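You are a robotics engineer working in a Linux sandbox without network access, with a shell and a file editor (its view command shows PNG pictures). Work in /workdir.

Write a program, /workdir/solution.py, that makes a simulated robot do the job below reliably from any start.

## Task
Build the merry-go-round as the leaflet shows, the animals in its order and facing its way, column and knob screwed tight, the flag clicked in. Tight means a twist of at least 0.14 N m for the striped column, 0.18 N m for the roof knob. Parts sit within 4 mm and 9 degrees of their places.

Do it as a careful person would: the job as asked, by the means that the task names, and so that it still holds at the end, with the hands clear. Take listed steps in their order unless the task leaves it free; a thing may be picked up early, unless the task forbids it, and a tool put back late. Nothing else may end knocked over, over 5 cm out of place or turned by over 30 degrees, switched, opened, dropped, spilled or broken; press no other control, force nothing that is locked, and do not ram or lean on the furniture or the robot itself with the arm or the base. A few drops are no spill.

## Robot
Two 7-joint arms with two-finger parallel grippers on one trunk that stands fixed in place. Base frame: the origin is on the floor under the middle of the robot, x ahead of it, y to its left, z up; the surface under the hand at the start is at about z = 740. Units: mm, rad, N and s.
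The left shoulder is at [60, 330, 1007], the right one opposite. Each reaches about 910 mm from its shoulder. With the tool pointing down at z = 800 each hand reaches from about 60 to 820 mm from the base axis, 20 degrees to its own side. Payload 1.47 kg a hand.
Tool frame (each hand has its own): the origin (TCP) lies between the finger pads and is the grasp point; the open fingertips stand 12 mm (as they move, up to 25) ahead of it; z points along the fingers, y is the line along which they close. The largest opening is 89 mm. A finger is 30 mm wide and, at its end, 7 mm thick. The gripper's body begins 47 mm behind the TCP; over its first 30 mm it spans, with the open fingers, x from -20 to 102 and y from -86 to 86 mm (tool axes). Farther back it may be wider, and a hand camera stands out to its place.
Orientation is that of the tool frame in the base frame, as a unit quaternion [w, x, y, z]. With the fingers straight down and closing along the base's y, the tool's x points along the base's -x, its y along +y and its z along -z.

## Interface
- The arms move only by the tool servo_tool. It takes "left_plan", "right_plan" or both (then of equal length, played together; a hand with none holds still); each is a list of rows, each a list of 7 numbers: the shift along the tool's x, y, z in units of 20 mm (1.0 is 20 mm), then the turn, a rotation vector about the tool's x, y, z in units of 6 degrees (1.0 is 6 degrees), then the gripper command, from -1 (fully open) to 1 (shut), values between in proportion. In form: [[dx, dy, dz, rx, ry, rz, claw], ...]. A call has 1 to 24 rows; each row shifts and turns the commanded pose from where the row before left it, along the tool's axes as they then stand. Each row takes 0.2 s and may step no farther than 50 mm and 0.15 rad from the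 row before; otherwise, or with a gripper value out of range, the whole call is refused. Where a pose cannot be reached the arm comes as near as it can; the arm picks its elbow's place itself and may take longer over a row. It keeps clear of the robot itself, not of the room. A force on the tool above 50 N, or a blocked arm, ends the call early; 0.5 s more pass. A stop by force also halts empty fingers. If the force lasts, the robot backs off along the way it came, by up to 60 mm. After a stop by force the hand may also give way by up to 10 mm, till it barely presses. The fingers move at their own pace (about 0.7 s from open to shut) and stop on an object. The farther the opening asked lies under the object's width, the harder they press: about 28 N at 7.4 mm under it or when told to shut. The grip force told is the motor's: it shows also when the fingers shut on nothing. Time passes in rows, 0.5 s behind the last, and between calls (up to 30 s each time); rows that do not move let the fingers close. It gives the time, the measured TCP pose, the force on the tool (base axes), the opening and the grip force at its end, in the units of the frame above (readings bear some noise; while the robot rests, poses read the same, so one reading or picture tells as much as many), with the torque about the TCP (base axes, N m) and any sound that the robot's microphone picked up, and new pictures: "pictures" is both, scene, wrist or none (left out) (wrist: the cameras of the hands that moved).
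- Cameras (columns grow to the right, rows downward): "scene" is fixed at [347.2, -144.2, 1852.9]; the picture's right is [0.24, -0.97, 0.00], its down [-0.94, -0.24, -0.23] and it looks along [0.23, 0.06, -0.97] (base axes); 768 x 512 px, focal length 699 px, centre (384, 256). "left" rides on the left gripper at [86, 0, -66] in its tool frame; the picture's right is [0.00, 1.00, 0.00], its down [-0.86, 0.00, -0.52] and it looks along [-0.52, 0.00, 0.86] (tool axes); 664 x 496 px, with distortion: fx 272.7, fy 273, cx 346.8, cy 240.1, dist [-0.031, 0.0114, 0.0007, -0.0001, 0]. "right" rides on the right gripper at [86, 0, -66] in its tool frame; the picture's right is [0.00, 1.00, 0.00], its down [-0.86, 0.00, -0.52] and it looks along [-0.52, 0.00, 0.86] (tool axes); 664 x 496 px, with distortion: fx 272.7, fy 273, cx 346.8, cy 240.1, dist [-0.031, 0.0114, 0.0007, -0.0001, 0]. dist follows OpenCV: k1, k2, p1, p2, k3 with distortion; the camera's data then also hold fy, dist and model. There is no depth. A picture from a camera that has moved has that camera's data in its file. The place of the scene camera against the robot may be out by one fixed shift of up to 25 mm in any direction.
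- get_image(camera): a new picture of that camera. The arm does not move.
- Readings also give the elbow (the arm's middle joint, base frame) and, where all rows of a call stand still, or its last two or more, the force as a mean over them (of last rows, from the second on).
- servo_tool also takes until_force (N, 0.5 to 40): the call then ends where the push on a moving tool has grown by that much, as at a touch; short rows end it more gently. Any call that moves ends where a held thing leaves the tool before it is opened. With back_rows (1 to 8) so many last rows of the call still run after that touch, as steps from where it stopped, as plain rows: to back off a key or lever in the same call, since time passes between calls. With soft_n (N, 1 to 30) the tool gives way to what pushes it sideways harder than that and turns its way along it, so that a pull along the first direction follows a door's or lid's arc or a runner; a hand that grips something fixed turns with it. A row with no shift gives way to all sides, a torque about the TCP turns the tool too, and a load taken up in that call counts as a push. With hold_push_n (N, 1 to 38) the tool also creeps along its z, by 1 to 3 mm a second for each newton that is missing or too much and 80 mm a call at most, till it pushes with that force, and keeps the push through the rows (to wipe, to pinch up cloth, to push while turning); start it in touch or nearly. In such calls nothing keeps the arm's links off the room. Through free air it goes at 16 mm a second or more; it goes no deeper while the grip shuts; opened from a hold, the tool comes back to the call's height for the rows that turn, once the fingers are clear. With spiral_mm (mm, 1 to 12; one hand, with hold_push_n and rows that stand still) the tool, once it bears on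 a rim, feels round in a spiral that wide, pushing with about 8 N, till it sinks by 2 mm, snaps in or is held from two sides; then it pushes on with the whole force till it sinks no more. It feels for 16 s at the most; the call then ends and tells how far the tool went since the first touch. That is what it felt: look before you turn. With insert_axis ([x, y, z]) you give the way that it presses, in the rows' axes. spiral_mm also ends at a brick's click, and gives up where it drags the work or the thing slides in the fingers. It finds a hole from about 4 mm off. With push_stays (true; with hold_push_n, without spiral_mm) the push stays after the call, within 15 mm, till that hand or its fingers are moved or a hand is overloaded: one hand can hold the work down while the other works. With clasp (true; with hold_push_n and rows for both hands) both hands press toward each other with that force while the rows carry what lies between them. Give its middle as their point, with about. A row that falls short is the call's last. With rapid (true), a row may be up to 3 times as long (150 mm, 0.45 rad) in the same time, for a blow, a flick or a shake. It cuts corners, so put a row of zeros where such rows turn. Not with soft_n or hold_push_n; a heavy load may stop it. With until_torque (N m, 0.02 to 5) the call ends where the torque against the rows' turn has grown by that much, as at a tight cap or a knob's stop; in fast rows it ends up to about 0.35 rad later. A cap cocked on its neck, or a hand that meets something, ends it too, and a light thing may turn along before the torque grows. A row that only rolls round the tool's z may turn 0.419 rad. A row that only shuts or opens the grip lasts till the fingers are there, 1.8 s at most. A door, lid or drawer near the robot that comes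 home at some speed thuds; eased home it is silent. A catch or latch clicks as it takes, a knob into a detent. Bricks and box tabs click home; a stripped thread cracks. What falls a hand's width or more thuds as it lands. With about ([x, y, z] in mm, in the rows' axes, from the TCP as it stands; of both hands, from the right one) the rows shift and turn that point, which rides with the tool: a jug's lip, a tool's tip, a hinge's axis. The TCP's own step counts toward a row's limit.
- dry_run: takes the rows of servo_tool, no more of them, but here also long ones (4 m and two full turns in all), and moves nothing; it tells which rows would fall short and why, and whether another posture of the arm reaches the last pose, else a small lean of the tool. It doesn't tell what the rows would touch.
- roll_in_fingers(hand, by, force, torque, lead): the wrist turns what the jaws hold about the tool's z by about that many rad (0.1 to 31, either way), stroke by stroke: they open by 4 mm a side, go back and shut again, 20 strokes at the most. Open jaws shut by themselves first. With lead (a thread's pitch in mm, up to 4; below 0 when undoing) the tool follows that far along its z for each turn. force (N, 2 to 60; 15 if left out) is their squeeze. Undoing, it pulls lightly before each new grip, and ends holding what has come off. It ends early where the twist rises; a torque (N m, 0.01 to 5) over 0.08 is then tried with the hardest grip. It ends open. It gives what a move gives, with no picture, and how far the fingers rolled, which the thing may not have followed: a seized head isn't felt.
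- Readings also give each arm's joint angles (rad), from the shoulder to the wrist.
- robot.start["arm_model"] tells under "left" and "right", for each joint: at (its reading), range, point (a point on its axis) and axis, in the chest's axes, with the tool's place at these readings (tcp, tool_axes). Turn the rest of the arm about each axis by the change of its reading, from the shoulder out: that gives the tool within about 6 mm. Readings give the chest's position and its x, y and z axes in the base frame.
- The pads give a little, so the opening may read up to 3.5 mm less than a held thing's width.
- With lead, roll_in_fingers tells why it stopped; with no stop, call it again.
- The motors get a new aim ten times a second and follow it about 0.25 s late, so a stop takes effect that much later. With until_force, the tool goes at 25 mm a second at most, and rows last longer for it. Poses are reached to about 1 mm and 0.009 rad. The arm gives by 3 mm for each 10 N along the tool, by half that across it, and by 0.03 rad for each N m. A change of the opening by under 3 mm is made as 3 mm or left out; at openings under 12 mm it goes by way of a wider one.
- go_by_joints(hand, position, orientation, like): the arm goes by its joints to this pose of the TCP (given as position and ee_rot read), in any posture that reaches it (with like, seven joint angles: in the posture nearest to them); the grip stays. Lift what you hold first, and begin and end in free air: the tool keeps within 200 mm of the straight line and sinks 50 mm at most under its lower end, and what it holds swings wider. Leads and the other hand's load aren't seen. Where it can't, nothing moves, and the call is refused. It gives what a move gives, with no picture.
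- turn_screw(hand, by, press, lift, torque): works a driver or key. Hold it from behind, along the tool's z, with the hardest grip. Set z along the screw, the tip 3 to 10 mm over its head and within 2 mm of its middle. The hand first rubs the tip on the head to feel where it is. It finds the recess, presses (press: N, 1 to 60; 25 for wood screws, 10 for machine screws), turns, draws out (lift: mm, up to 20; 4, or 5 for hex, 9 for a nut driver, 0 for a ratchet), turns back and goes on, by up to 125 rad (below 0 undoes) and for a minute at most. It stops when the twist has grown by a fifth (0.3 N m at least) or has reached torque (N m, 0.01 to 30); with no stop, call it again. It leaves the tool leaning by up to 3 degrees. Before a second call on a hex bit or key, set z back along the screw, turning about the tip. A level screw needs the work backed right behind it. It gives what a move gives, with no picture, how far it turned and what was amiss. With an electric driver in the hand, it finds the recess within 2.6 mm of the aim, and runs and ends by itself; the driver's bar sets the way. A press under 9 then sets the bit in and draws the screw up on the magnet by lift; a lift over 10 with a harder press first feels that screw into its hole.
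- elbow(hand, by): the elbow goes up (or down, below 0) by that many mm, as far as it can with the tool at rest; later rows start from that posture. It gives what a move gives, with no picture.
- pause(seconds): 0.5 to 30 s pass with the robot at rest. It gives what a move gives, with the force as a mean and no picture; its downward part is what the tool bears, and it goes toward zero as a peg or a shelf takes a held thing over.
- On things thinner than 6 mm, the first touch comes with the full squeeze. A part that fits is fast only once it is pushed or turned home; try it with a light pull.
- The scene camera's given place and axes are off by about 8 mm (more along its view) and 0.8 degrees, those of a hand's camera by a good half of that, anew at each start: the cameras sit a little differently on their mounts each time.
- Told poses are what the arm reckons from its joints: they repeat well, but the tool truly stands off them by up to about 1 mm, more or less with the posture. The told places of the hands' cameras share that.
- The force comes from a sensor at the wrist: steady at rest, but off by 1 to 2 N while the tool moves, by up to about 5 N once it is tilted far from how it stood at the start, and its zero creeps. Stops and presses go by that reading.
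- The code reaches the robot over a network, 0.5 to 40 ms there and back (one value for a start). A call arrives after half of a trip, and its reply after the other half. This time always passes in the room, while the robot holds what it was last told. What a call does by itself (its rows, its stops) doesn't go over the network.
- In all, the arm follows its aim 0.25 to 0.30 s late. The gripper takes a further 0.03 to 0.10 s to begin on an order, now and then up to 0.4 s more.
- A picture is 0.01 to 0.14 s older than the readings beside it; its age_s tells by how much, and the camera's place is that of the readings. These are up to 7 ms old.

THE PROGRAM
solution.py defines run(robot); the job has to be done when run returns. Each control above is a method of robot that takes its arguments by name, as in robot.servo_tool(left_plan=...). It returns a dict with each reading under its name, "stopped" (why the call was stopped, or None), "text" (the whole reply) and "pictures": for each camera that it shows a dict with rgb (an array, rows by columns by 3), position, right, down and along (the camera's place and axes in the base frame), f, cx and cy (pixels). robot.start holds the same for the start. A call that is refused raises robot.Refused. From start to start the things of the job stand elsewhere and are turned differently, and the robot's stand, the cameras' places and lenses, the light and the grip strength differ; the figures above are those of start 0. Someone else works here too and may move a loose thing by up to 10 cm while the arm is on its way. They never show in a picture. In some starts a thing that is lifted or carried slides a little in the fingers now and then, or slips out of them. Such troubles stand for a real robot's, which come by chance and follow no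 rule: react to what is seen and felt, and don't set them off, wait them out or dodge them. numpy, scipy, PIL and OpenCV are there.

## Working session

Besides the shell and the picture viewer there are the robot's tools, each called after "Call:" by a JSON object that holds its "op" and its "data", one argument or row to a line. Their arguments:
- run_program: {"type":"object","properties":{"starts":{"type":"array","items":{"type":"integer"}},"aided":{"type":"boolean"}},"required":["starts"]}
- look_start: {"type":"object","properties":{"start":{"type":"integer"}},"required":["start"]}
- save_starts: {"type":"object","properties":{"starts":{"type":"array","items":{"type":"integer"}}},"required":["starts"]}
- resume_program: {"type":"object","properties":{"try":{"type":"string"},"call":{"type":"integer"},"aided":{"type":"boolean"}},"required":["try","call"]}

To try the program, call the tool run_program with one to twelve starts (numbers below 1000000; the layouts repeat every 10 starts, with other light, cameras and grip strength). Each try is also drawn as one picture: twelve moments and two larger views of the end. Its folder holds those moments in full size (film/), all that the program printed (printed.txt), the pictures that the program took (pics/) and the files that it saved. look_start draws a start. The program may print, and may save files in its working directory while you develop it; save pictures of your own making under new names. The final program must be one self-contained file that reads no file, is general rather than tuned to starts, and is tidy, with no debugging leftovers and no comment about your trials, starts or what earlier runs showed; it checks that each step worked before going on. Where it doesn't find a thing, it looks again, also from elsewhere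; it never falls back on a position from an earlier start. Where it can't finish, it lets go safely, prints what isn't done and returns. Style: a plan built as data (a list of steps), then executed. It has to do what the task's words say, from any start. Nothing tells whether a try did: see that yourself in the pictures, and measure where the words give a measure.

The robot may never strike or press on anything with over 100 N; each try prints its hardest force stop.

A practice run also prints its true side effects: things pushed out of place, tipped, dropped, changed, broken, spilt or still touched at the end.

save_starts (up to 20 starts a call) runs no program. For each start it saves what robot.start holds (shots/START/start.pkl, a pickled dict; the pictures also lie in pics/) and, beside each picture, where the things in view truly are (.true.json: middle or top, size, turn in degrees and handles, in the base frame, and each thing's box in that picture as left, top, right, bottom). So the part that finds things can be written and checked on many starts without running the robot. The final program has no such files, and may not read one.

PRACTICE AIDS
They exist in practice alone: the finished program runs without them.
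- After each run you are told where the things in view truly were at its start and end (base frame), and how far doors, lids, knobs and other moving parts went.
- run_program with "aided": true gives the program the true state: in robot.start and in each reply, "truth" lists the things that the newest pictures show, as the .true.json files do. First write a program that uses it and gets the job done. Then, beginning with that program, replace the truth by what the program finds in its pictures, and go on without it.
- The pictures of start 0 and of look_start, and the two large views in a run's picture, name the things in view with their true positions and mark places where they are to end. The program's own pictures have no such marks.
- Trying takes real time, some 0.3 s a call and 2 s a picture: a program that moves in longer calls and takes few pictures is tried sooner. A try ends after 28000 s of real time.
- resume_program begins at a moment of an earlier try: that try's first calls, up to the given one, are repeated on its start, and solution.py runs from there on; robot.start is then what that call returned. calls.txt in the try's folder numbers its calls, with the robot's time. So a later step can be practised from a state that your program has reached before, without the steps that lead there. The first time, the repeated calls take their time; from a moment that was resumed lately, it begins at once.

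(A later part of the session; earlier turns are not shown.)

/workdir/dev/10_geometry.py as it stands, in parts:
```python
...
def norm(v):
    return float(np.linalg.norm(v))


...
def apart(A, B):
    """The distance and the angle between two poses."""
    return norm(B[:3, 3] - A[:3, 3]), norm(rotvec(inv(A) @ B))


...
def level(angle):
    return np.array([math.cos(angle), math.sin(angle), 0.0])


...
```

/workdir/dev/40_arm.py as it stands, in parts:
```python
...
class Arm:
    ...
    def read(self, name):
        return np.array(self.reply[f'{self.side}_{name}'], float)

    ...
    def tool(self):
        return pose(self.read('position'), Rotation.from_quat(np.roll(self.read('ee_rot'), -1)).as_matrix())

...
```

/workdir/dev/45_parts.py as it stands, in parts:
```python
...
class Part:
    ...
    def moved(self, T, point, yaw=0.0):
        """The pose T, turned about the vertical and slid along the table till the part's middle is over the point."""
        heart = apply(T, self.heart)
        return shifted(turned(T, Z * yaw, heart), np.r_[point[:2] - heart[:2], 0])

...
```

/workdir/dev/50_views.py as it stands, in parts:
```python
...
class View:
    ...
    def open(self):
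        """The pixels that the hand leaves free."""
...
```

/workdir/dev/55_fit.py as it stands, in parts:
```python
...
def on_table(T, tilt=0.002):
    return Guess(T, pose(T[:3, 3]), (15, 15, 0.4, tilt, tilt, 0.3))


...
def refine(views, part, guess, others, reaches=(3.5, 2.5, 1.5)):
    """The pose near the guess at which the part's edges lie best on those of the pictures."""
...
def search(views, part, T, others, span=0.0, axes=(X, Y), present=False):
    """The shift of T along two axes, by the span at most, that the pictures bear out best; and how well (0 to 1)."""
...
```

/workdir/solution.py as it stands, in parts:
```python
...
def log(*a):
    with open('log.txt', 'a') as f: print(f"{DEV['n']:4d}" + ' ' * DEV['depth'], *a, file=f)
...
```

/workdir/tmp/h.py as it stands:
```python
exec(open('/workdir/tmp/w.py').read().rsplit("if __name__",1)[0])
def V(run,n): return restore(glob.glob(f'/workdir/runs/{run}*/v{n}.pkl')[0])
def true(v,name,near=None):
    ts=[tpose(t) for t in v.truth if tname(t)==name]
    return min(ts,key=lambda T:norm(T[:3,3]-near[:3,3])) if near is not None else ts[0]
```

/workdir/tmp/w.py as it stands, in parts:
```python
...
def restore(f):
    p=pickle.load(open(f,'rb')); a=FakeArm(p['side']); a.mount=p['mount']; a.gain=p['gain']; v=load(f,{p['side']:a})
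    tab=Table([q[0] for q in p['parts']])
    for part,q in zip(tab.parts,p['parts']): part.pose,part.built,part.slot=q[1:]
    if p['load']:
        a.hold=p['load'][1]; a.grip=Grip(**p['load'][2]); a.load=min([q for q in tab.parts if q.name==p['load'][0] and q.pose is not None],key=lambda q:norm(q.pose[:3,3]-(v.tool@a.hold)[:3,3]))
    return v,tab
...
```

View /workdir/tmp/a.png

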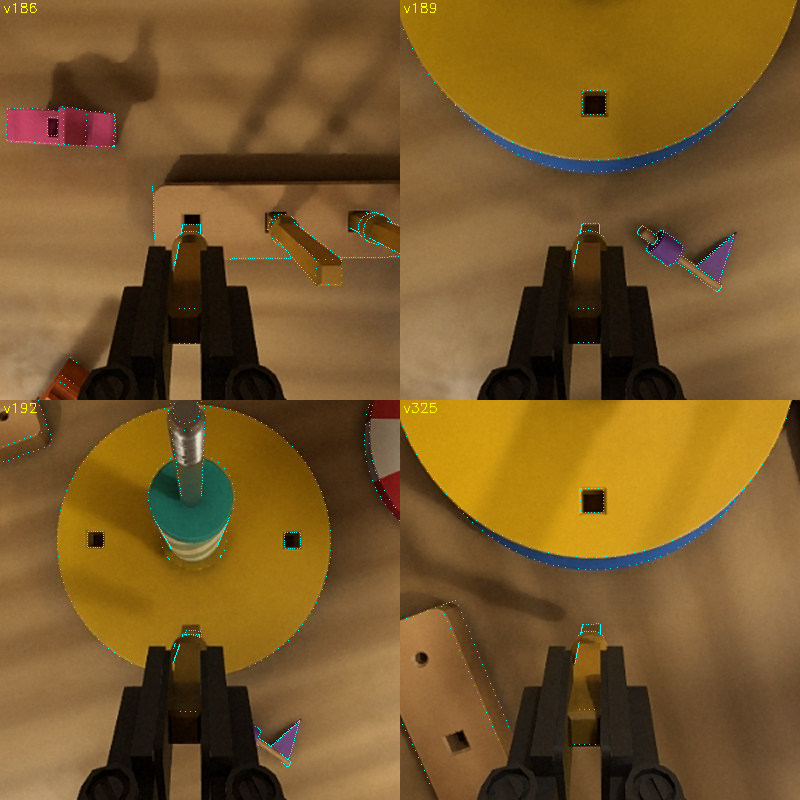

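```bash
cd /workdir && for s in 4 7 9; do echo "--- $s"; grep -E '==|!!|Error|failed' runs/030_start$s/log.txt | cut -c1-160; done; sed -n '/== step 1/,/== step 2/p' runs/030_start4/log.txt | grep -v 'servo r\|servo l' | cut -c1-200 | head -40
```

```text
--- 4
  73 == step 0 bearing ring t=134.5 cpu=35 pics=20
  98 == step 1 platform t=197.4 cpu=42 pics=26
 195  !! Trouble the platform does not go in
 277  !! Trouble the platform does not go in
 359  !! Trouble the platform does not go in
 462  !! Trouble the platform does not go in
 495 == step 2 column t=667.9 cpu=56 pics=50
 538 == step 3 pole t=850.9 cpu=61 pics=58
 572  !! Trouble the pole jams on its way down
 609  !! Trouble the pole jams on its way down
 626 == step 4 pole t=968.2 cpu=67 pics=70
 658 == step 5 pole t=1015.7 cpu=72 pics=76
 682 == step 6 pole t=1050.8 cpu=75 pics=82
 705 == step 7 pony t=1083.1 cpu=77 pics=88
 751   !! Moved the pony has been moved
 754 == end t=1181.9 cpu=108 pics=99
--- 7
  74 == step 0 bearing ring t=133.4 cpu=37 pics=20
  99 == step 1 platform t=199.5 cpu=43 pics=26
 124 == step 2 column t=235.5 cpu=47 pics=33
 167 == step 3 pole t=419.4 cpu=52 pics=41
 200 == step 4 pole t=469.6 cpu=55 pics=47
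 241  !! Trouble the pole jams on its way down
 330 == step 5 pole t=637.0 cpu=62 pics=57
 350  travel failed L [662 -48 902]z[ 4 -3 -9]x[ 7 -6  5] [659 -50 892]z[ 4 -3 -9]x[ 7 -6  5] [ 0.5  0.6  0.1  1.6  0.1  0.4 -0.3] the left hand was stopped on 
 350  !! Trouble the left hand was stopped on its way
 357  !! Trouble the toy is not where it was
 361  !! Trouble the toy is not where it was
 374  !! Moved the pole has been moved
 455  !! Moved the pole has been moved
 532  !! Moved the pole has been moved
 608  !! Moved the pole has been moved
 685  !! Moved the pole has been moved
 762  !! Moved the pole has been moved
 838  !! Moved the pole has been moved
 914  !! Moved the pole has been moved
 990  !! Moved the pole has been moved
1067  !! Moved the pole has been moved
1144  !! Moved the pole has been moved
1221  !! Moved the pole has been moved
1297  !! Moved the pole has been moved
1373  !! Moved the pole has been moved
1449  !! Moved the pole has been moved
1525  !! Moved the pole has been moved
1582  !! Moved the pole has been moved
1638  !! Moved the pole has been moved
1695  !! Moved the pole has been moved
1752  !! Moved the pole has been moved
1809  !! Moved the pole has been moved
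1866  !! Moved the pole has been moved
1922 == end t=3316.8 cpu=460 pics=456
--- 9
  73 == step 0 bearing ring t=134.6 cpu=36 pics=20
  79  !! Moved the bearing ring has been moved
 103 == step 1 platform t=201.0 cpu=40 pics=28
 133 == step 2 column t=249.5 cpu=44 pics=35
 171 == step 3 pole t=416.8 cpu=49 pics=43
 176  !! Moved the pole has been moved
 223  !! Moved the pole has been moved
 228  !! Moved the pole has been moved
 293 == step 4 pole t=610.2 cpu=72 pics=75
 322 == step 5 pole t=651.2 cpu=77 pics=82
 354  !! Trouble the pole jams on its way down
 374 == step 6 pole t=722.7 cpu=82 pics=91
 379  !! Moved the pole has been moved
 382  !! Moved the pole has been moved
 387  !! Moved the pole has been moved
 437 == step 7 pony t=820.5 cpu=92 pics=107
 456  !! Trouble the left hand was stopped on its way
 476 == step 8 elephant t=878.7 cpu=96 pics=116
 476 == end t=878.7 cpu=96 pics=116
  98 == step 1 platform t=197.4 cpu=42 pics=26
  98 best [72] [18] -> 0.8 L (42, 340, 0, 0, 0) site(base,None,0) 
  98 inspect L base
 104  track_toy v104 -> True base off [ 0.7 -0.4  0.3] yaw 0 tilt 0/0.2
 104  track_upright v104 base -> 0.75 base off [ 0.7 -0.4  0.3] yaw 0 tilt 0/0.2
 104 pick L platform (42, 340, 0, 0, 0)
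 107  relocate v107 platform -> None platform off [-0.1 -0.8  0.4] yaw 0 tilt 0/0.0
 109  relocate v109 platform -> None platform off [ 0.  -0.6  0.3] yaw 0 tilt 0/0.1
 113 line_up L site(base,None,0)
 114  track_load v114 -> (0.64,0.01) platform off [-0.3 -0.4 -0.7] yaw 0 tilt 0/0.3
 117  track_toy v117 -> True base off [ 0.7 -0.4  0.3] yaw 0 tilt 0/0.2
 118  track_load v118 -> (0.64,0.00) platform off [ 0.4 -0.6 -0.5] yaw 0 tilt 1/0.3
 118 enter L site(base,None,0) platform
 195  !! Trouble the platform does not go in
 195 line_up L site(base,None,0)
 196  track_load v196 -> (0.84,0.01) platform off [ 0.1 -0.5  0.5] yaw -1 tilt 1/0.8
 199  track_toy v199 -> True base off [ 2.7 -1.4  0.3] yaw -0 tilt 0/0.2
 200  track_load v200 -> (0.44,0.00) platform off [-0.3  0.1  0.2] yaw -0 tilt 0/0.3
 200 enter L site(base,None,0) platform
 277  !! Trouble the platform does not go in
 277 line_up L site(base,None,0)
 278  track_load v278 -> (0.14,0.01) platform off [ 0.1 -0.5 -0.5] yaw -1 tilt 1/1.1
 281  track_toy v281 -> True base off [ 3.7 -2.4  0.3] yaw -0 tilt 0/0.2
 282  track_load v282 -> (0.39,0.00) platform off [-0.6  0.1  0.2] yaw 0 tilt 0/0.6
 282 enter L site(base,None,0) platform
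 359  !! Trouble the platform does not go in
 359 recover the platform does not go in
 359  line_up L site(None,None,0)
 360   track_load v360 -> (0.33,0.00) platform off [ 0.2 -0.4  0.4] yaw 0 tilt 0/0.2
 363   track_load v363 -> (0.58,0.00) platform off [ 0.5 -0.1  0.1] yaw -0 tilt 0/0.7
 364  lower L site(None,None,0)
 368 best [72] [18] -> 0.8 L (42, 0, 0, 0, 0) site(base,None,0) 
 368 inspect L base
 371  track_toy v371 -> True base off [-0.  -1.2  0.3] yaw 0 tilt 0/0.2
 371  track_upright v371 base -> 0.75 base off [ 0.  -1.2  0.3] yaw 0 tilt 0/0.2
 371 pick L platform (42, 0, 0, 0, 0)
 374  relocate v374 platform -> None platform off [-0.1  0.1  0.2] yaw -0 tilt 0/0.1
 374  relocate v374 pony -> None 
 376  relocate v376 platform -> None platform off [-0.4 -0.2  0.4] yaw -0 tilt 0/0.1
 380 line_up L site(base,None,0)
```

```bash
cd /workdir && sed -n '/== step 7/,$p' runs/030_start4/log.txt | cut -c1-200 | head -20; echo; sed -n '/== step 7/,$p' runs/030_start9/log.txt | cut -c1-200; echo;  sed -n '/== step 3/,$p' runs/030_start7/log.txt | grep -v 'servo r\|servo l' | cut -c1-170 | head -60
```

```text
 705 == step 7 pony t=1083.1 cpu=77 pics=88
 724 discover [5] -> None ['pony']
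 744 discover [5] -> None []
 744 best [72] [4] -> inf None None None 
 744 move_nearer pony pony inf
 744  best [72] [1] -> 2.6 R (20, 0, 18, 0, 0) site(None,None,0) 
 744  best [72] [4] -> 2.5 R (20, 180, 36, 0, 0) site(pole,2,0) 
 744  pick R pony (20, 0, 18, 0, 0)
 751   relocate v751 pony -> None pony off [  76.1 -692.3   -0.5] yaw 28 tilt 0/0.0
 751   !! Moved the pony has been moved
 751 best [72] [4] -> inf None None None 
 751 move_nearer pony pony inf
 751  best [72] [1] -> inf None None None 
 751  best [72] [1] -> inf None None None 
 751  best [72] [1] -> inf None None None 
 751  best [72] [1] -> inf None None None 
 751  best [72] [1] -> inf None None None 
 751  best [72] [1] -> inf None None None 
 751  best [72] [1] -> inf None None None 
 751  best [72] [1] -> inf None None None 

 437 == step 7 pony t=820.5 cpu=92 pics=107
 437 best [72] [4] -> 2.2 L (20, 180, 36, 0, 0) site(pole,1,0) 
 437 pick L pony (20, 180, 36, 0, 0)
 441  relocate v441 pony -> None pony off [ 0.6  0.  -0.5] yaw 0 tilt 0/0.0
 443  relocate v443 pony -> None pony off [ 0.8  0.3 -0.2] yaw 0 tilt 0/0.0
 447 line_up L site(pole,1,0)
 448  track_load v448 -> (0.79,0.00) pony off [0.8 0.5 0.6] yaw 1 tilt 0/0.2
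 448  lookout v448 site(pole,1,0) -> [594 168 910]z[ 3 -5 -8]x[ 4 -7  6] 
 452  track_load v452 -> (0.31,0.01) pony off [0.4 0.  0. ] yaw 0 tilt 1/0.6
 452  track_toy v452 -> True platform off [1.9 0.4 0.2] yaw -15 tilt 0/0.1
 452  track_upright v452 pole -> 0.26 pole off [  7.  -14.7  -1.3] yaw -15 tilt 1/0.9
 455  track_load v455 -> (0.07,0.01) pony off [ 0.8 -0.5  0.6] yaw -0 tilt 1/0.8
 455 enter L site(pole,1,0) pony
 456  !! Trouble the left hand was stopped on its way
 456 line_up L site(pole,1,0)
 457  track_load v457 -> (3.74,0.14) pony off [ 0.5  0.2 -0.8] yaw -0 tilt 9/7.5
 457  lookout v457 site(pole,1,0) -> [613 155 901]z[ 2 -7 -7]x[ 2 -7  7] 
 461  go_by l [ 613.4  155.2 1080.6] F [ 0.6  0.8 -0.7] gap 20.0 
 463  track_load v463 -> (0.34,0.01) pony off [-0.  -0.2 -1.4] yaw -0 tilt 2/1.4
 463  track_toy v463 -> True platform off [1.  0.1 0.2] yaw 0 tilt 0/0.1
 463  track_upright v463 pole -> 0.78 pole off [ 1.2  0.3 -1.2] yaw 0 tilt 0/0.4
 466  track_load v466 -> (0.50,0.01) pony off [-0.   0.6 -1.4] yaw 0 tilt 3/1.2
 466 enter L site(pole,1,0) pony
 469 lower L site(pole,1,0)
 470  servo l [584.6 118.9 910.2] F [0.4 0.2 0.9] gap 20.0 stopped in row 5 (left hand): touch
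 475 confirm L pony
 476  track_upright v476 pony -> 0.54 pony off [ 2.  -3.4 -0.4] yaw -2 tilt 0/0.4
 476 == step 8 elephant t=878.7 cpu=96 pics=116
 476 == end t=878.7 cpu=96 pics=116

 167 == step 3 pole t=419.4 cpu=52 pics=41
 167 best [144] [16] -> 1.1 L (10, 270, 25, 0, 0) site(platform,2,0) 
 167 pick L pole (10, 270, 25, 0, 0)
 174  relocate v174 pole -> None pole off [-0.4 -0.7 -0.9] yaw -2 tilt 0/0.4
 176  relocate v176 pole -> None pole off [-0.1 -0.2 -0.8] yaw 1 tilt 0/0.2
 180 line_up L site(platform,2,0)
 181  track_load v181 -> (1.21,0.00) pole off [-0.4  0.  -1.1] yaw 1 tilt 0/0.2
 181  lookout v181 site(platform,2,0) -> [518 -71 868]z[ 3 -3 -9]x[ 7 -6  4] 
 184  track_load v184 -> (7.92,0.17) pole off [ 0.9 -1.4 -5.5] yaw 1 tilt 0/10.1
 184  track_toy v184 -> True platform off [-0.6 -0.1  0.3] yaw -0 tilt 0/0.0
 184  track_upright v184 platform -> 0.92 platform off [-0.6 -0.1  0.3] yaw -0 tilt 0/0.0
 187  track_load v187 -> (5.24,0.10) pole off [ 1.4 -1.5 -8.6] yaw 1 tilt 10/5.7
 187 enter L site(platform,2,0) pole
 190 lower L site(platform,2,0)
 199 confirm L pole
 200  track_upright v200 pole -> 0.71 pole off [-0.5  0.8 -1. ] yaw -0 tilt 1/0.7
 200 == step 4 pole t=469.6 cpu=55 pics=47
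 200 best [108] [16] -> 1.2 R (10, 270, 25, 0, 0) site(platform,3,0) 
 200 pick R pole (10, 270, 25, 0, 0)
 208  relocate v208 pole -> None pole off [ 0.   0.2 -0.8] yaw 1 tilt 0/0.2
 210  relocate v210 pole -> None pole off [ 0.6  0.3 -0.7] yaw -6 tilt 0/0.6
 214 line_up R site(platform,3,0)
 215  track_load v215 -> (9.74,0.07) pole off [ 0.5 -0.9  8. ] yaw 1 tilt 1/3.7
 215  lookout v215 site(platform,3,0) -> [ 521 -270  863]z[ 3  4 -9]x[6 6 5] 
 219  track_load v219 -> (0.69,0.01) pole off [0.7 0.  8.4] yaw 0 tilt 3/0.3
 219  track_toy v219 -> True platform off [ 0.  -0.5  0.3] yaw 0 tilt 0/0.0
 219  track_upright v219 platform -> 0.89 platform off [ 0.  -0.5  0.3] yaw 0 tilt 0/0.0
 222  track_load v222 -> (0.71,0.01) pole off [0.5 1.2 8.5] yaw 1 tilt 3/0.3
 222 enter R site(platform,3,0) pole
 225 lower R site(platform,3,0)
 241  !! Trouble the pole jams on its way down
 241 line_up R site(platform,3,0)
 242  track_load v242 -> (1.11,0.01) pole off [1.1 2.  8.4] yaw 0 tilt 2/0.6
 242  lookout v242 site(platform,3,0) -> [ 523 -271  864]z[ 3  3 -9]x[6 6 5] 
 245  track_load v245 -> (2.86,0.04) pole off [4.3 4.7 6. ] yaw 0 tilt 1/2.3
 245  track_toy v245 -> True platform off [-0.4 -0.5  0.3] yaw -0 tilt 0/0.0
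 245  track_upright v245 platform -> 0.88 platform off [-0.4 -0.5  0.3] yaw -0 tilt 0/0.0
 248  track_load v248 -> (1.35,0.01) pole off [4.3 5.3 6.1] yaw -0 tilt 4/0.5
 248 enter R site(platform,3,0) pole
 323 lower R site(platform,3,0)
 326 confirm R pole
 327  track_upright v327 pole -> 0.22 pole off [ 1.7  6.2 33.9] yaw 18 tilt 93/0.0
 327  inspect R pole
 330   track_toy v330 -> True platform off [-0.1 -0.8  0.3] yaw -0 tilt 0/0.0
 330   track_upright v330 pole -> 0.54 pole off [ 3.1  5.9 33.9] yaw 20 tilt 93/0.8
 330 == step 5 pole t=637.0 cpu=62 pics=57
 330 best [72] [16] -> 1.4 L (10, 270, 25, 0, 0) site(platform,1,0) 
 330 pick L pole (10, 270, 25, 0, 0)
 334  go_by r [ 379.9 -400.  1100.3] F [-0.1  0.1  2. ] gap 88.7 
 338  relocate v338 pole -> None pole off [-0.4 -0.6 -0.7] yaw 3 tilt 0/0.3
 340  relocate v340 pole -> None pole off [-1.5 -0.5 -0.6] yaw 13 tilt 0/0.6
 344 line_up L site(platform,1,0)
 345  track_load v345 -> (9.76,0.06) pole off [  0.1  -0.1 -10.6] yaw 1 tilt 1/3.3
 345  lookout v345 site(platform,1,0) -> [659 -50 892]z[ 4 -3 -9]x[ 7 -6  5] 
 349  go_by l [ 659.9  -50.4 1157.6] F [0.4 0.  0.4] gap 9.9 
 350  travel failed L [662 -48 902]z[ 4 -3 -9]x[ 7 -6  5] [659 -50 892]z[ 4 -3 -9]x[ 7 -6  5] [ 0.5  0.6  0.1  1.6  0.1  0.4 -0.3] the left hand was stopped on its way
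 350  !! Trouble the left hand was stopped on its way
 350 line_up L site(platform,1,0)
 351  track_load v351 -> (2.22,0.11) pole off [ 1.6 -2.  -9.7] yaw -2 tilt 9/5.0
 351  lookout v351 site(platform,1,0) -> [629 -20 878]z[ 4 -4 -8]x[ 6 -5  6] 
```

```bash
cd /workdir && sed -n '/== step 1/,/== step 2/p' runs/030_start4/log.txt | cut -c1-140 | sed -n '12,34p'; sed -n '/== step 1/,/== step 2/p' runs/030_start4/log.txt | cut -c1-140 | tail -22
```

```text
 118  track_load v118 -> (0.64,0.00) platform off [ 0.4 -0.6 -0.5] yaw 0 tilt 1/0.3
 118 enter L site(base,None,0) platform
 121  servo l [555.2 -34.6 855.1] F [ 0.3  0.1 -2.1] gap 42.0 stopped in row 9 (left hand): touch
 125  servo l [553.8 -38.2 856.7] F [ 0.  -0.6 -1.9] gap 42.0 stopped in row 8 (left hand): touch
 129  servo l [557.5 -37.3 856.9] F [ 0.1 -0.6 -1.9] gap 42.0 stopped in row 8 (left hand): touch
 133  servo l [559.2 -34.8 856.7] F [ 0.1 -0.4 -2.3] gap 42.0 stopped in row 7 (left hand): touch
 137  servo l [557.8 -31.5 856.6] F [ 0.3 -0.8 -1.9] gap 42.0 stopped in row 8 (left hand): touch
 141  servo l [553.6 -31.1 856.8] F [ 0.2 -0.4 -2.1] gap 42.0 stopped in row 7 (left hand): touch
 145  servo l [552.5 -33.8 856.7] F [ 0.3 -0.2 -1.9] gap 42.0 stopped in row 7 (left hand): touch
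 149  servo l [550.8 -37.6 856.8] F [ 2.8  0.6 -2.7] gap 42.0 stopped in row 7 (left hand): touch
 153  servo l [551.9 -42.1 857.1] F [ 1.8  1.5 -2.8] gap 42.0 stopped in row 7 (left hand): touch
 157  servo l [556.4 -40.8 856.4] F [-0.1 -0.5 -2.4] gap 42.0 stopped in row 8 (left hand): touch
 161  servo l [558.8 -40.9 856.5] F [ 0.4 -0.5 -2.2] gap 42.0 stopped in row 6 (left hand): touch
 165  servo l [560.9 -37.7 859.9] F [-2.  -1.3 -3.1] gap 42.0 stopped in row 2 (left hand): touch
 169  servo l [564.1 -33.8 856.6] F [-2.6 -1.4 -2.3] gap 42.0 stopped in row 7 (left hand): touch
 173  servo l [561.2 -31.5 856.7] F [ 0.  -0.8 -2.2] gap 42.0 stopped in row 7 (left hand): touch
 177  servo l [558.8 -28.7 858.3] F [ 1.3 -3.1 -3. ] gap 42.0 stopped in row 5 (left hand): touch
 181  servo l [555.6 -28.2 856.5] F [ 1.1 -1.7 -2.3] gap 42.0 stopped in row 8 (left hand): touch
 185  servo l [552.1 -28.5 859.1] F [ 1.7 -1.4 -2.7] gap 42.0 stopped in row 4 (left hand): touch
 189  servo l [549.9 -31.7 856.5] F [ 3.1 -0.6 -2.3] gap 42.0 stopped in row 9 (left hand): touch
 193  servo l [548.2 -35.4 856.7] F [ 1.7  1.7 -1.4] gap 42.0 stopped in row 8 (left hand): touch
 195  !! Trouble the platform does not go in
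 195 line_up L site(base,None,0)
 444  servo l [555.3 -25.8 857.6] F [ 0.1 -3.2 -3.7] gap 42.0 stopped in row 9 (left hand): touch
 448  servo l [551.4 -26.2 857.9] F [-0.1 -0.3 -2.3] gap 42.0 stopped in row 7 (left hand): touch
 452  servo l [547.7 -26.7 857.2] F [ 3.1 -3.3 -2.9] gap 42.0 stopped in row 8 (left hand): touch
 456  servo l [546.  -29.3 857.2] F [ 0.9 -1.1 -2.3] gap 42.0 stopped in row 8 (left hand): touch
 460  servo l [546.  -32.4 857.1] F [ 0.9 -0.6 -2.9] gap 42.0 stopped in row 8 (left hand): touch
 462  !! Trouble the platform does not go in
 462 line_up L site(base,None,0)
 463  track_load v463 -> (0.57,0.01) platform off [-0.3 -0.1  0.2] yaw 0 tilt 0/0.3
 466  track_toy v466 -> True base off [ 1.  -3.2  0.3] yaw -0 tilt 0/0.2
 467  track_load v467 -> (0.64,0.00) platform off [-0.3 -0.   0.5] yaw -0 tilt 0/0.3
 467 enter L site(base,None,0) platform
 470  servo l [552.  -32.2 857.1] F [ 0.  -0.6 -2.2] gap 42.0 stopped in row 7 (left hand): touch
 474  servo l [549.8 -35.4 857.1] F [ 0.2 -0.5 -2.1] gap 42.0 stopped in row 6 (left hand): touch
 478  servo l [553.9 -34.9 857.2] F [ 0.1 -0.6 -3.1] gap 42.0 stopped in row 6 (left hand): touch
 482  servo l [555.4 -32.5 857.1] F [-0.1 -0.1 -2.1] gap 42.0 stopped in row 7 (left hand): touch
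 486  servo l [552.6 -29.2 855.9] F [-0.2  0.2 -2.5] gap 42.0 stopped in row 8 (left hand): touch
 490  servo l [550.4 -29.2 848.5] F [ 1.1 -1.8 -2.4] gap 42.0 stopped in row 12 (left hand): touch
 490 lower L site(base,None,0)
 492  servo l [550.5 -28.9 822.8] F [ 0.4 -0.7 -2.4] gap 42.0 stopped in row 8 (left hand): touch
 494 confirm L platform
 495  track_upright v495 platform -> 0.81 platform off [-0.5 -0.3  0.4] yaw -1 tilt 0/0.2
 495 == step 2 column t=667.9 cpu=56 pics=50
```

```bash
cd /workdir
export OMP_NUM_THREADS=1; sed -n '/== step 3/,/== step 4/p' runs/030_start9/log.txt | grep -v 'servo r\|servo l' | cut -c1-140 | head -20; python3 tmp/w.py 030_start9 176 223 379 387; cp tmp/a.png tmp/b.png; python3 tmp/w.py 030_start4 374 751
```

```text
 171 == step 3 pole t=416.8 cpu=49 pics=43
 171 best [144] [16] -> 1.2 L (10, 270, 25, 0, 0) site(platform,2,0) 
 171 pick L pole (10, 270, 25, 0, 0)
 174  relocate v174 pole -> None pole off [ 0.7  1.1 -0.9] yaw 3 tilt 0/0.4
 176  relocate v176 pole -> None 
 176  !! Moved the pole has been moved
 181 go_by l [ 380.3  400.2 1099.7] F [-0.6 -0.2 -0.7] gap 88.3 
 197 discover [5] -> None ['pole']
 202 go_by r [ 379.8 -399.9 1099.9] F [ 1.5 -0.3  1. ] gap 88.8 
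 218 discover [5] -> None []
 218 best [144] [16] -> 1.2 L (10, 0, 25, 0, 0) site(platform,2,0) 
 218 pick L pole (10, 0, 25, 0, 0)
 221  relocate v221 pole -> None pole off [ 1.6  0.8 -0.9] yaw -3 tilt 0/1.0
 223  relocate v223 pole -> None pole off [ 0.7  0.4 -0.8] yaw 25 tilt 0/1.2
 223  !! Moved the pole has been moved
 223 best [144] [16] -> 1.2 L (10, 270, 25, 0, 0) site(platform,2,0) 
 223 pick L pole (10, 270, 25, 0, 0)
 226  relocate v226 pole -> None pole off [ 1.2  1.4 -1. ] yaw 6 tilt 0/0.3
 228  relocate v228 pole -> None 
 228  !! Moved the pole has been moved
```

View /workdir/tmp/b.png

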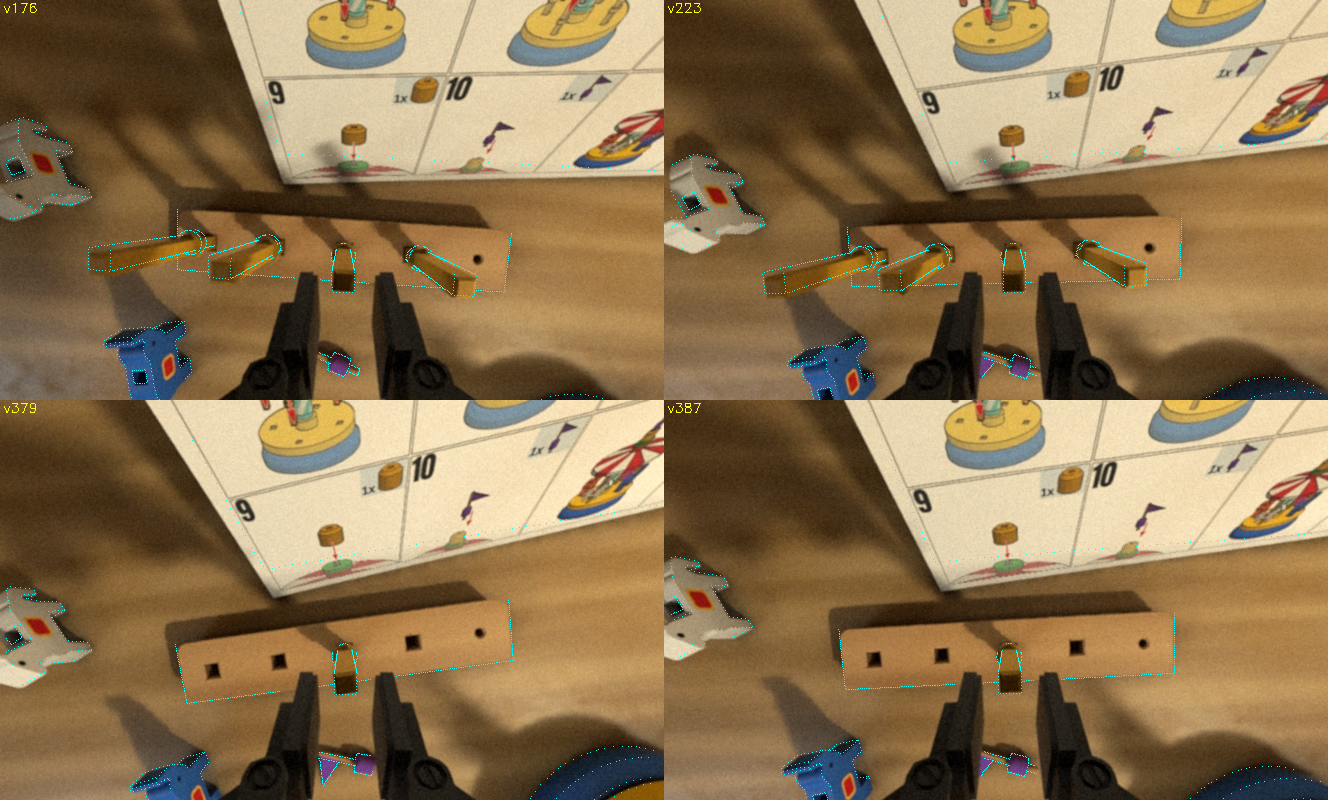

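View /workdir/tmp/a.png

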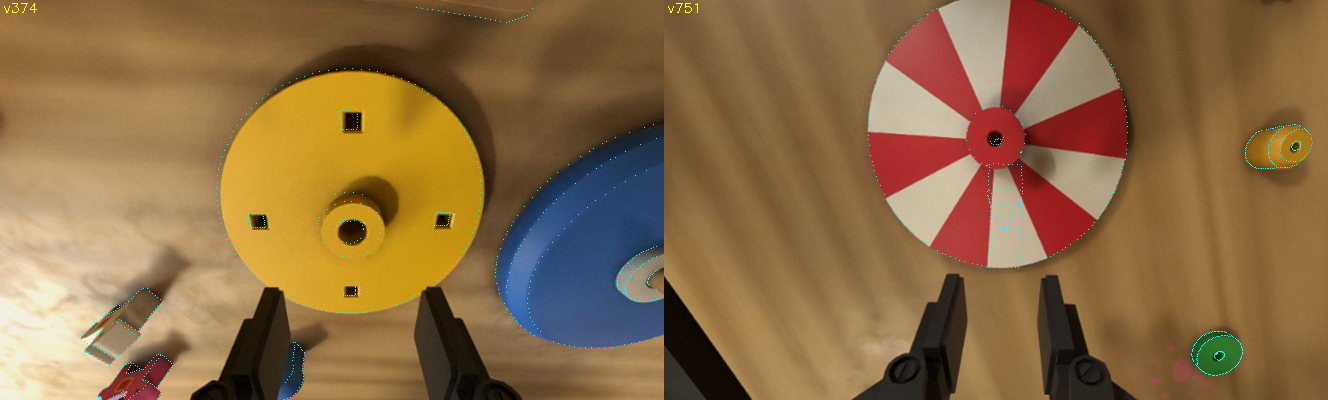

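```bash
cd /workdir && export OMP_NUM_THREADS=1; cat tmp/d.py | head -40; cat > tmp/s1.py <<'E'
exec(open('/workdir/tmp/h.py').read())
import re,collections
rng=np.random.default_rng(0); S=collections.defaultdict(list)
for d in sorted(glob.glob('/workdir/runs/030_*'))+['/workdir/runs/029_start9']:
    seen=0
    for l in open(d+'/log.txt'):
        m=re.search(r'relocate v(\d+) ([a-z ]+) ->',l)
        if not m or int(m[1])>760: continue
        v,tab=restore(f'{d}/v{m[1]}.pkl'); name=m[2]
        ps=[p for p in tab.parts if p.name==name and p.pose is not None and not p.built]
        p=min(ps,key=lambda p:norm(np.cross(p.middle-v.tool[:3,3],v.tool[:3,2])))
        try: T=true(v,name,p.pose)
        except Exception: continue
        if apart(T,p.pose)[0]>6: continue
        def fit(T0):
            T=refine([v],p,on_table(search([v],p,T0,tab.parts,3,present=True)[0],0.015 if p.kind.lift else 0.002),tab.parts)
            return T,search([v],p,T,tab.parts)[1],search([v],p,T,tab.parts,present=True)[1]
        T1,a,b=fit(p.pose)
        bad=[]
        for k in range(6):
            T2,c,e=fit(p.moved(p.pose,p.middle+level(rng.uniform(0,7))*rng.uniform(10,60),rng.uniform(-.5,.5)))
            if apart(T2,T1)[0]>3: bad.append((c,e))
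        S[name].append((a,b,*np.max(bad,0)))
for n,s in S.items():
    s=np.array(s); print(n,len(s),'true colour',np.quantile(s[:,0],[0,.1,.5]).round(2),'present',np.quantile(s[:,1],[0,.1,.5]).round(2),'| false colour',np.quantile(s[:,2],[.5,.9,1]).round(2),'present',np.quantile(s[:,3],[.5,.9,1]).round(2))
E
python3 - <<'E'
import re
s=open('/workdir/tmp/s1.py').read(); open('/workdir/tmp/s1.py','w').write(s.replace("rng=np","np.set_printoptions(precision=2);rng=np"))
E
time python3 tmp/s1.py
```

```text
# dev harness for offline vision work
import pickle,glob,sys,time,os,types
for f in sorted(glob.glob('/workdir/dev/[0-9][0-9]_*.py')):
    if int(os.path.basename(f)[:2])<=int(os.environ.get('UPTO',69)): exec(compile(open(f).read(),f,'exec'))
class FakeArm:
    def __init__(s,side): s.side=side; s.mount=np.eye(4); s.gain=None; s.load=None
def load(f,arms):
    p=pickle.load(open(f,'rb')); a=arms[p['side']]; a.tool,a.gap=p['tool'],p['gap']; v=View(a,p); v.name=os.path.basename(f)[:-4]; v.truth=p.get('truth'); return v
NAMES={'merry-go-round base':'base','round platform':'platform','square pole':'pole','striped roof':'roof','striped column':'column','roof knob':'knob','peg flag':'flag'}
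def tname(t): return NAMES.get(t['name'],t['name'].replace('wooden ',''))
def tpose(t):
    n=tname(t); y=rad(t['yaw']); R=rot(Z*y); sh=SHAPES[n]
    if n=='column' and t['tilt']>45: R=np.c_[-Z,np.cross(level(y),-Z),level(y)]
    if n=='flag' and t['tilt']>45: a=level(y-math.pi/2); x=unit(level(y)-0.21*Z); R=np.c_[x,np.cross(a,x),a]
    return pose(np.array(t['centre'])-R@sh.middle,R)
def overlay(v,items,size=None,box=None,k=2):
    im=np.clip(v.rgb[...,::-1],0,255).astype(np.uint8); E=[Edges(v,p,T,[]) for p,T in items]; uv=np.vstack([e.pixels for e in E]+[np.zeros((0,2))])
    if size and len(uv):
        lo,hi=uv.min(0),uv.max(0); c=(lo+hi)/2; k=size/((hi-lo).max()+16); A=np.array([[k,0,size/2-k*c[0]],[0,k,size/2-k*c[1]]]); out=(size,size)
    elif size: return np.zeros((size,size,3),np.uint8)
    else: A=np.array([[k,0,0],[0,k,0.]]); out=(int(664*k),int(340*k))
    im=cv2.warpAffine(im,A,out,flags=cv2.INTER_CUBIC)
    for u in (uv*k+A[:,2]).round().astype(int): cv2.circle(im,tuple(u.tolist()),1 if size else 0,(255,255,0),-1)
    cv2.putText(im,v.name,(3,12),0,0.4,(0,255,255)); return im
def tile(ims,cols,out='/workdir/tmp/a.png'):
    H=max(i.shape[0] for i in ims);W=max(i.shape[1] for i in ims)
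    ims=[cv2.copyMakeBorder(i,0,H-i.shape[0],0,W-i.shape[1],0) for i in ims]
    while len(ims)%cols: ims.append(np.zeros_like(ims[0]))
    cv2.imwrite(out,np.vstack([np.hstack(ims[i:i+cols]) for i in range(0,len(ims),cols)]))
np.set_printoptions(suppress=True,linewidth=170)
bearing ring 11 true colour [0.64 0.64 0.73] present [0.79 0.8  0.84] | false colour [0.14 0.17 0.18] present [0.19 0.23 0.28]
platform 12 true colour [0.77 0.78 0.82] present [0.82 0.85 0.87] | false colour [0.31 0.34 0.35] present [0.23 0.26 0.3 ]
pony 4 true colour [0.26 0.32 0.49] present [0.56 0.58 0.65] | false colour [0.24 0.34 0.36] present [0.34 0.4  0.43]
column 24 true colour [0.59 0.69 0.82] present [0.69 0.76 0.86] | false colour [0.33 0.42 0.56] present [0.39 0.46 0.6 ]
pole 42 true colour [0.46 0.47 0.73] present [0.52 0.59 0.79] | false colour [0.14 0.41 0.57] present [0.32 0.51 0.66]
real	0m32.423s
user	0m31.591s
sys	0m0.582s
```

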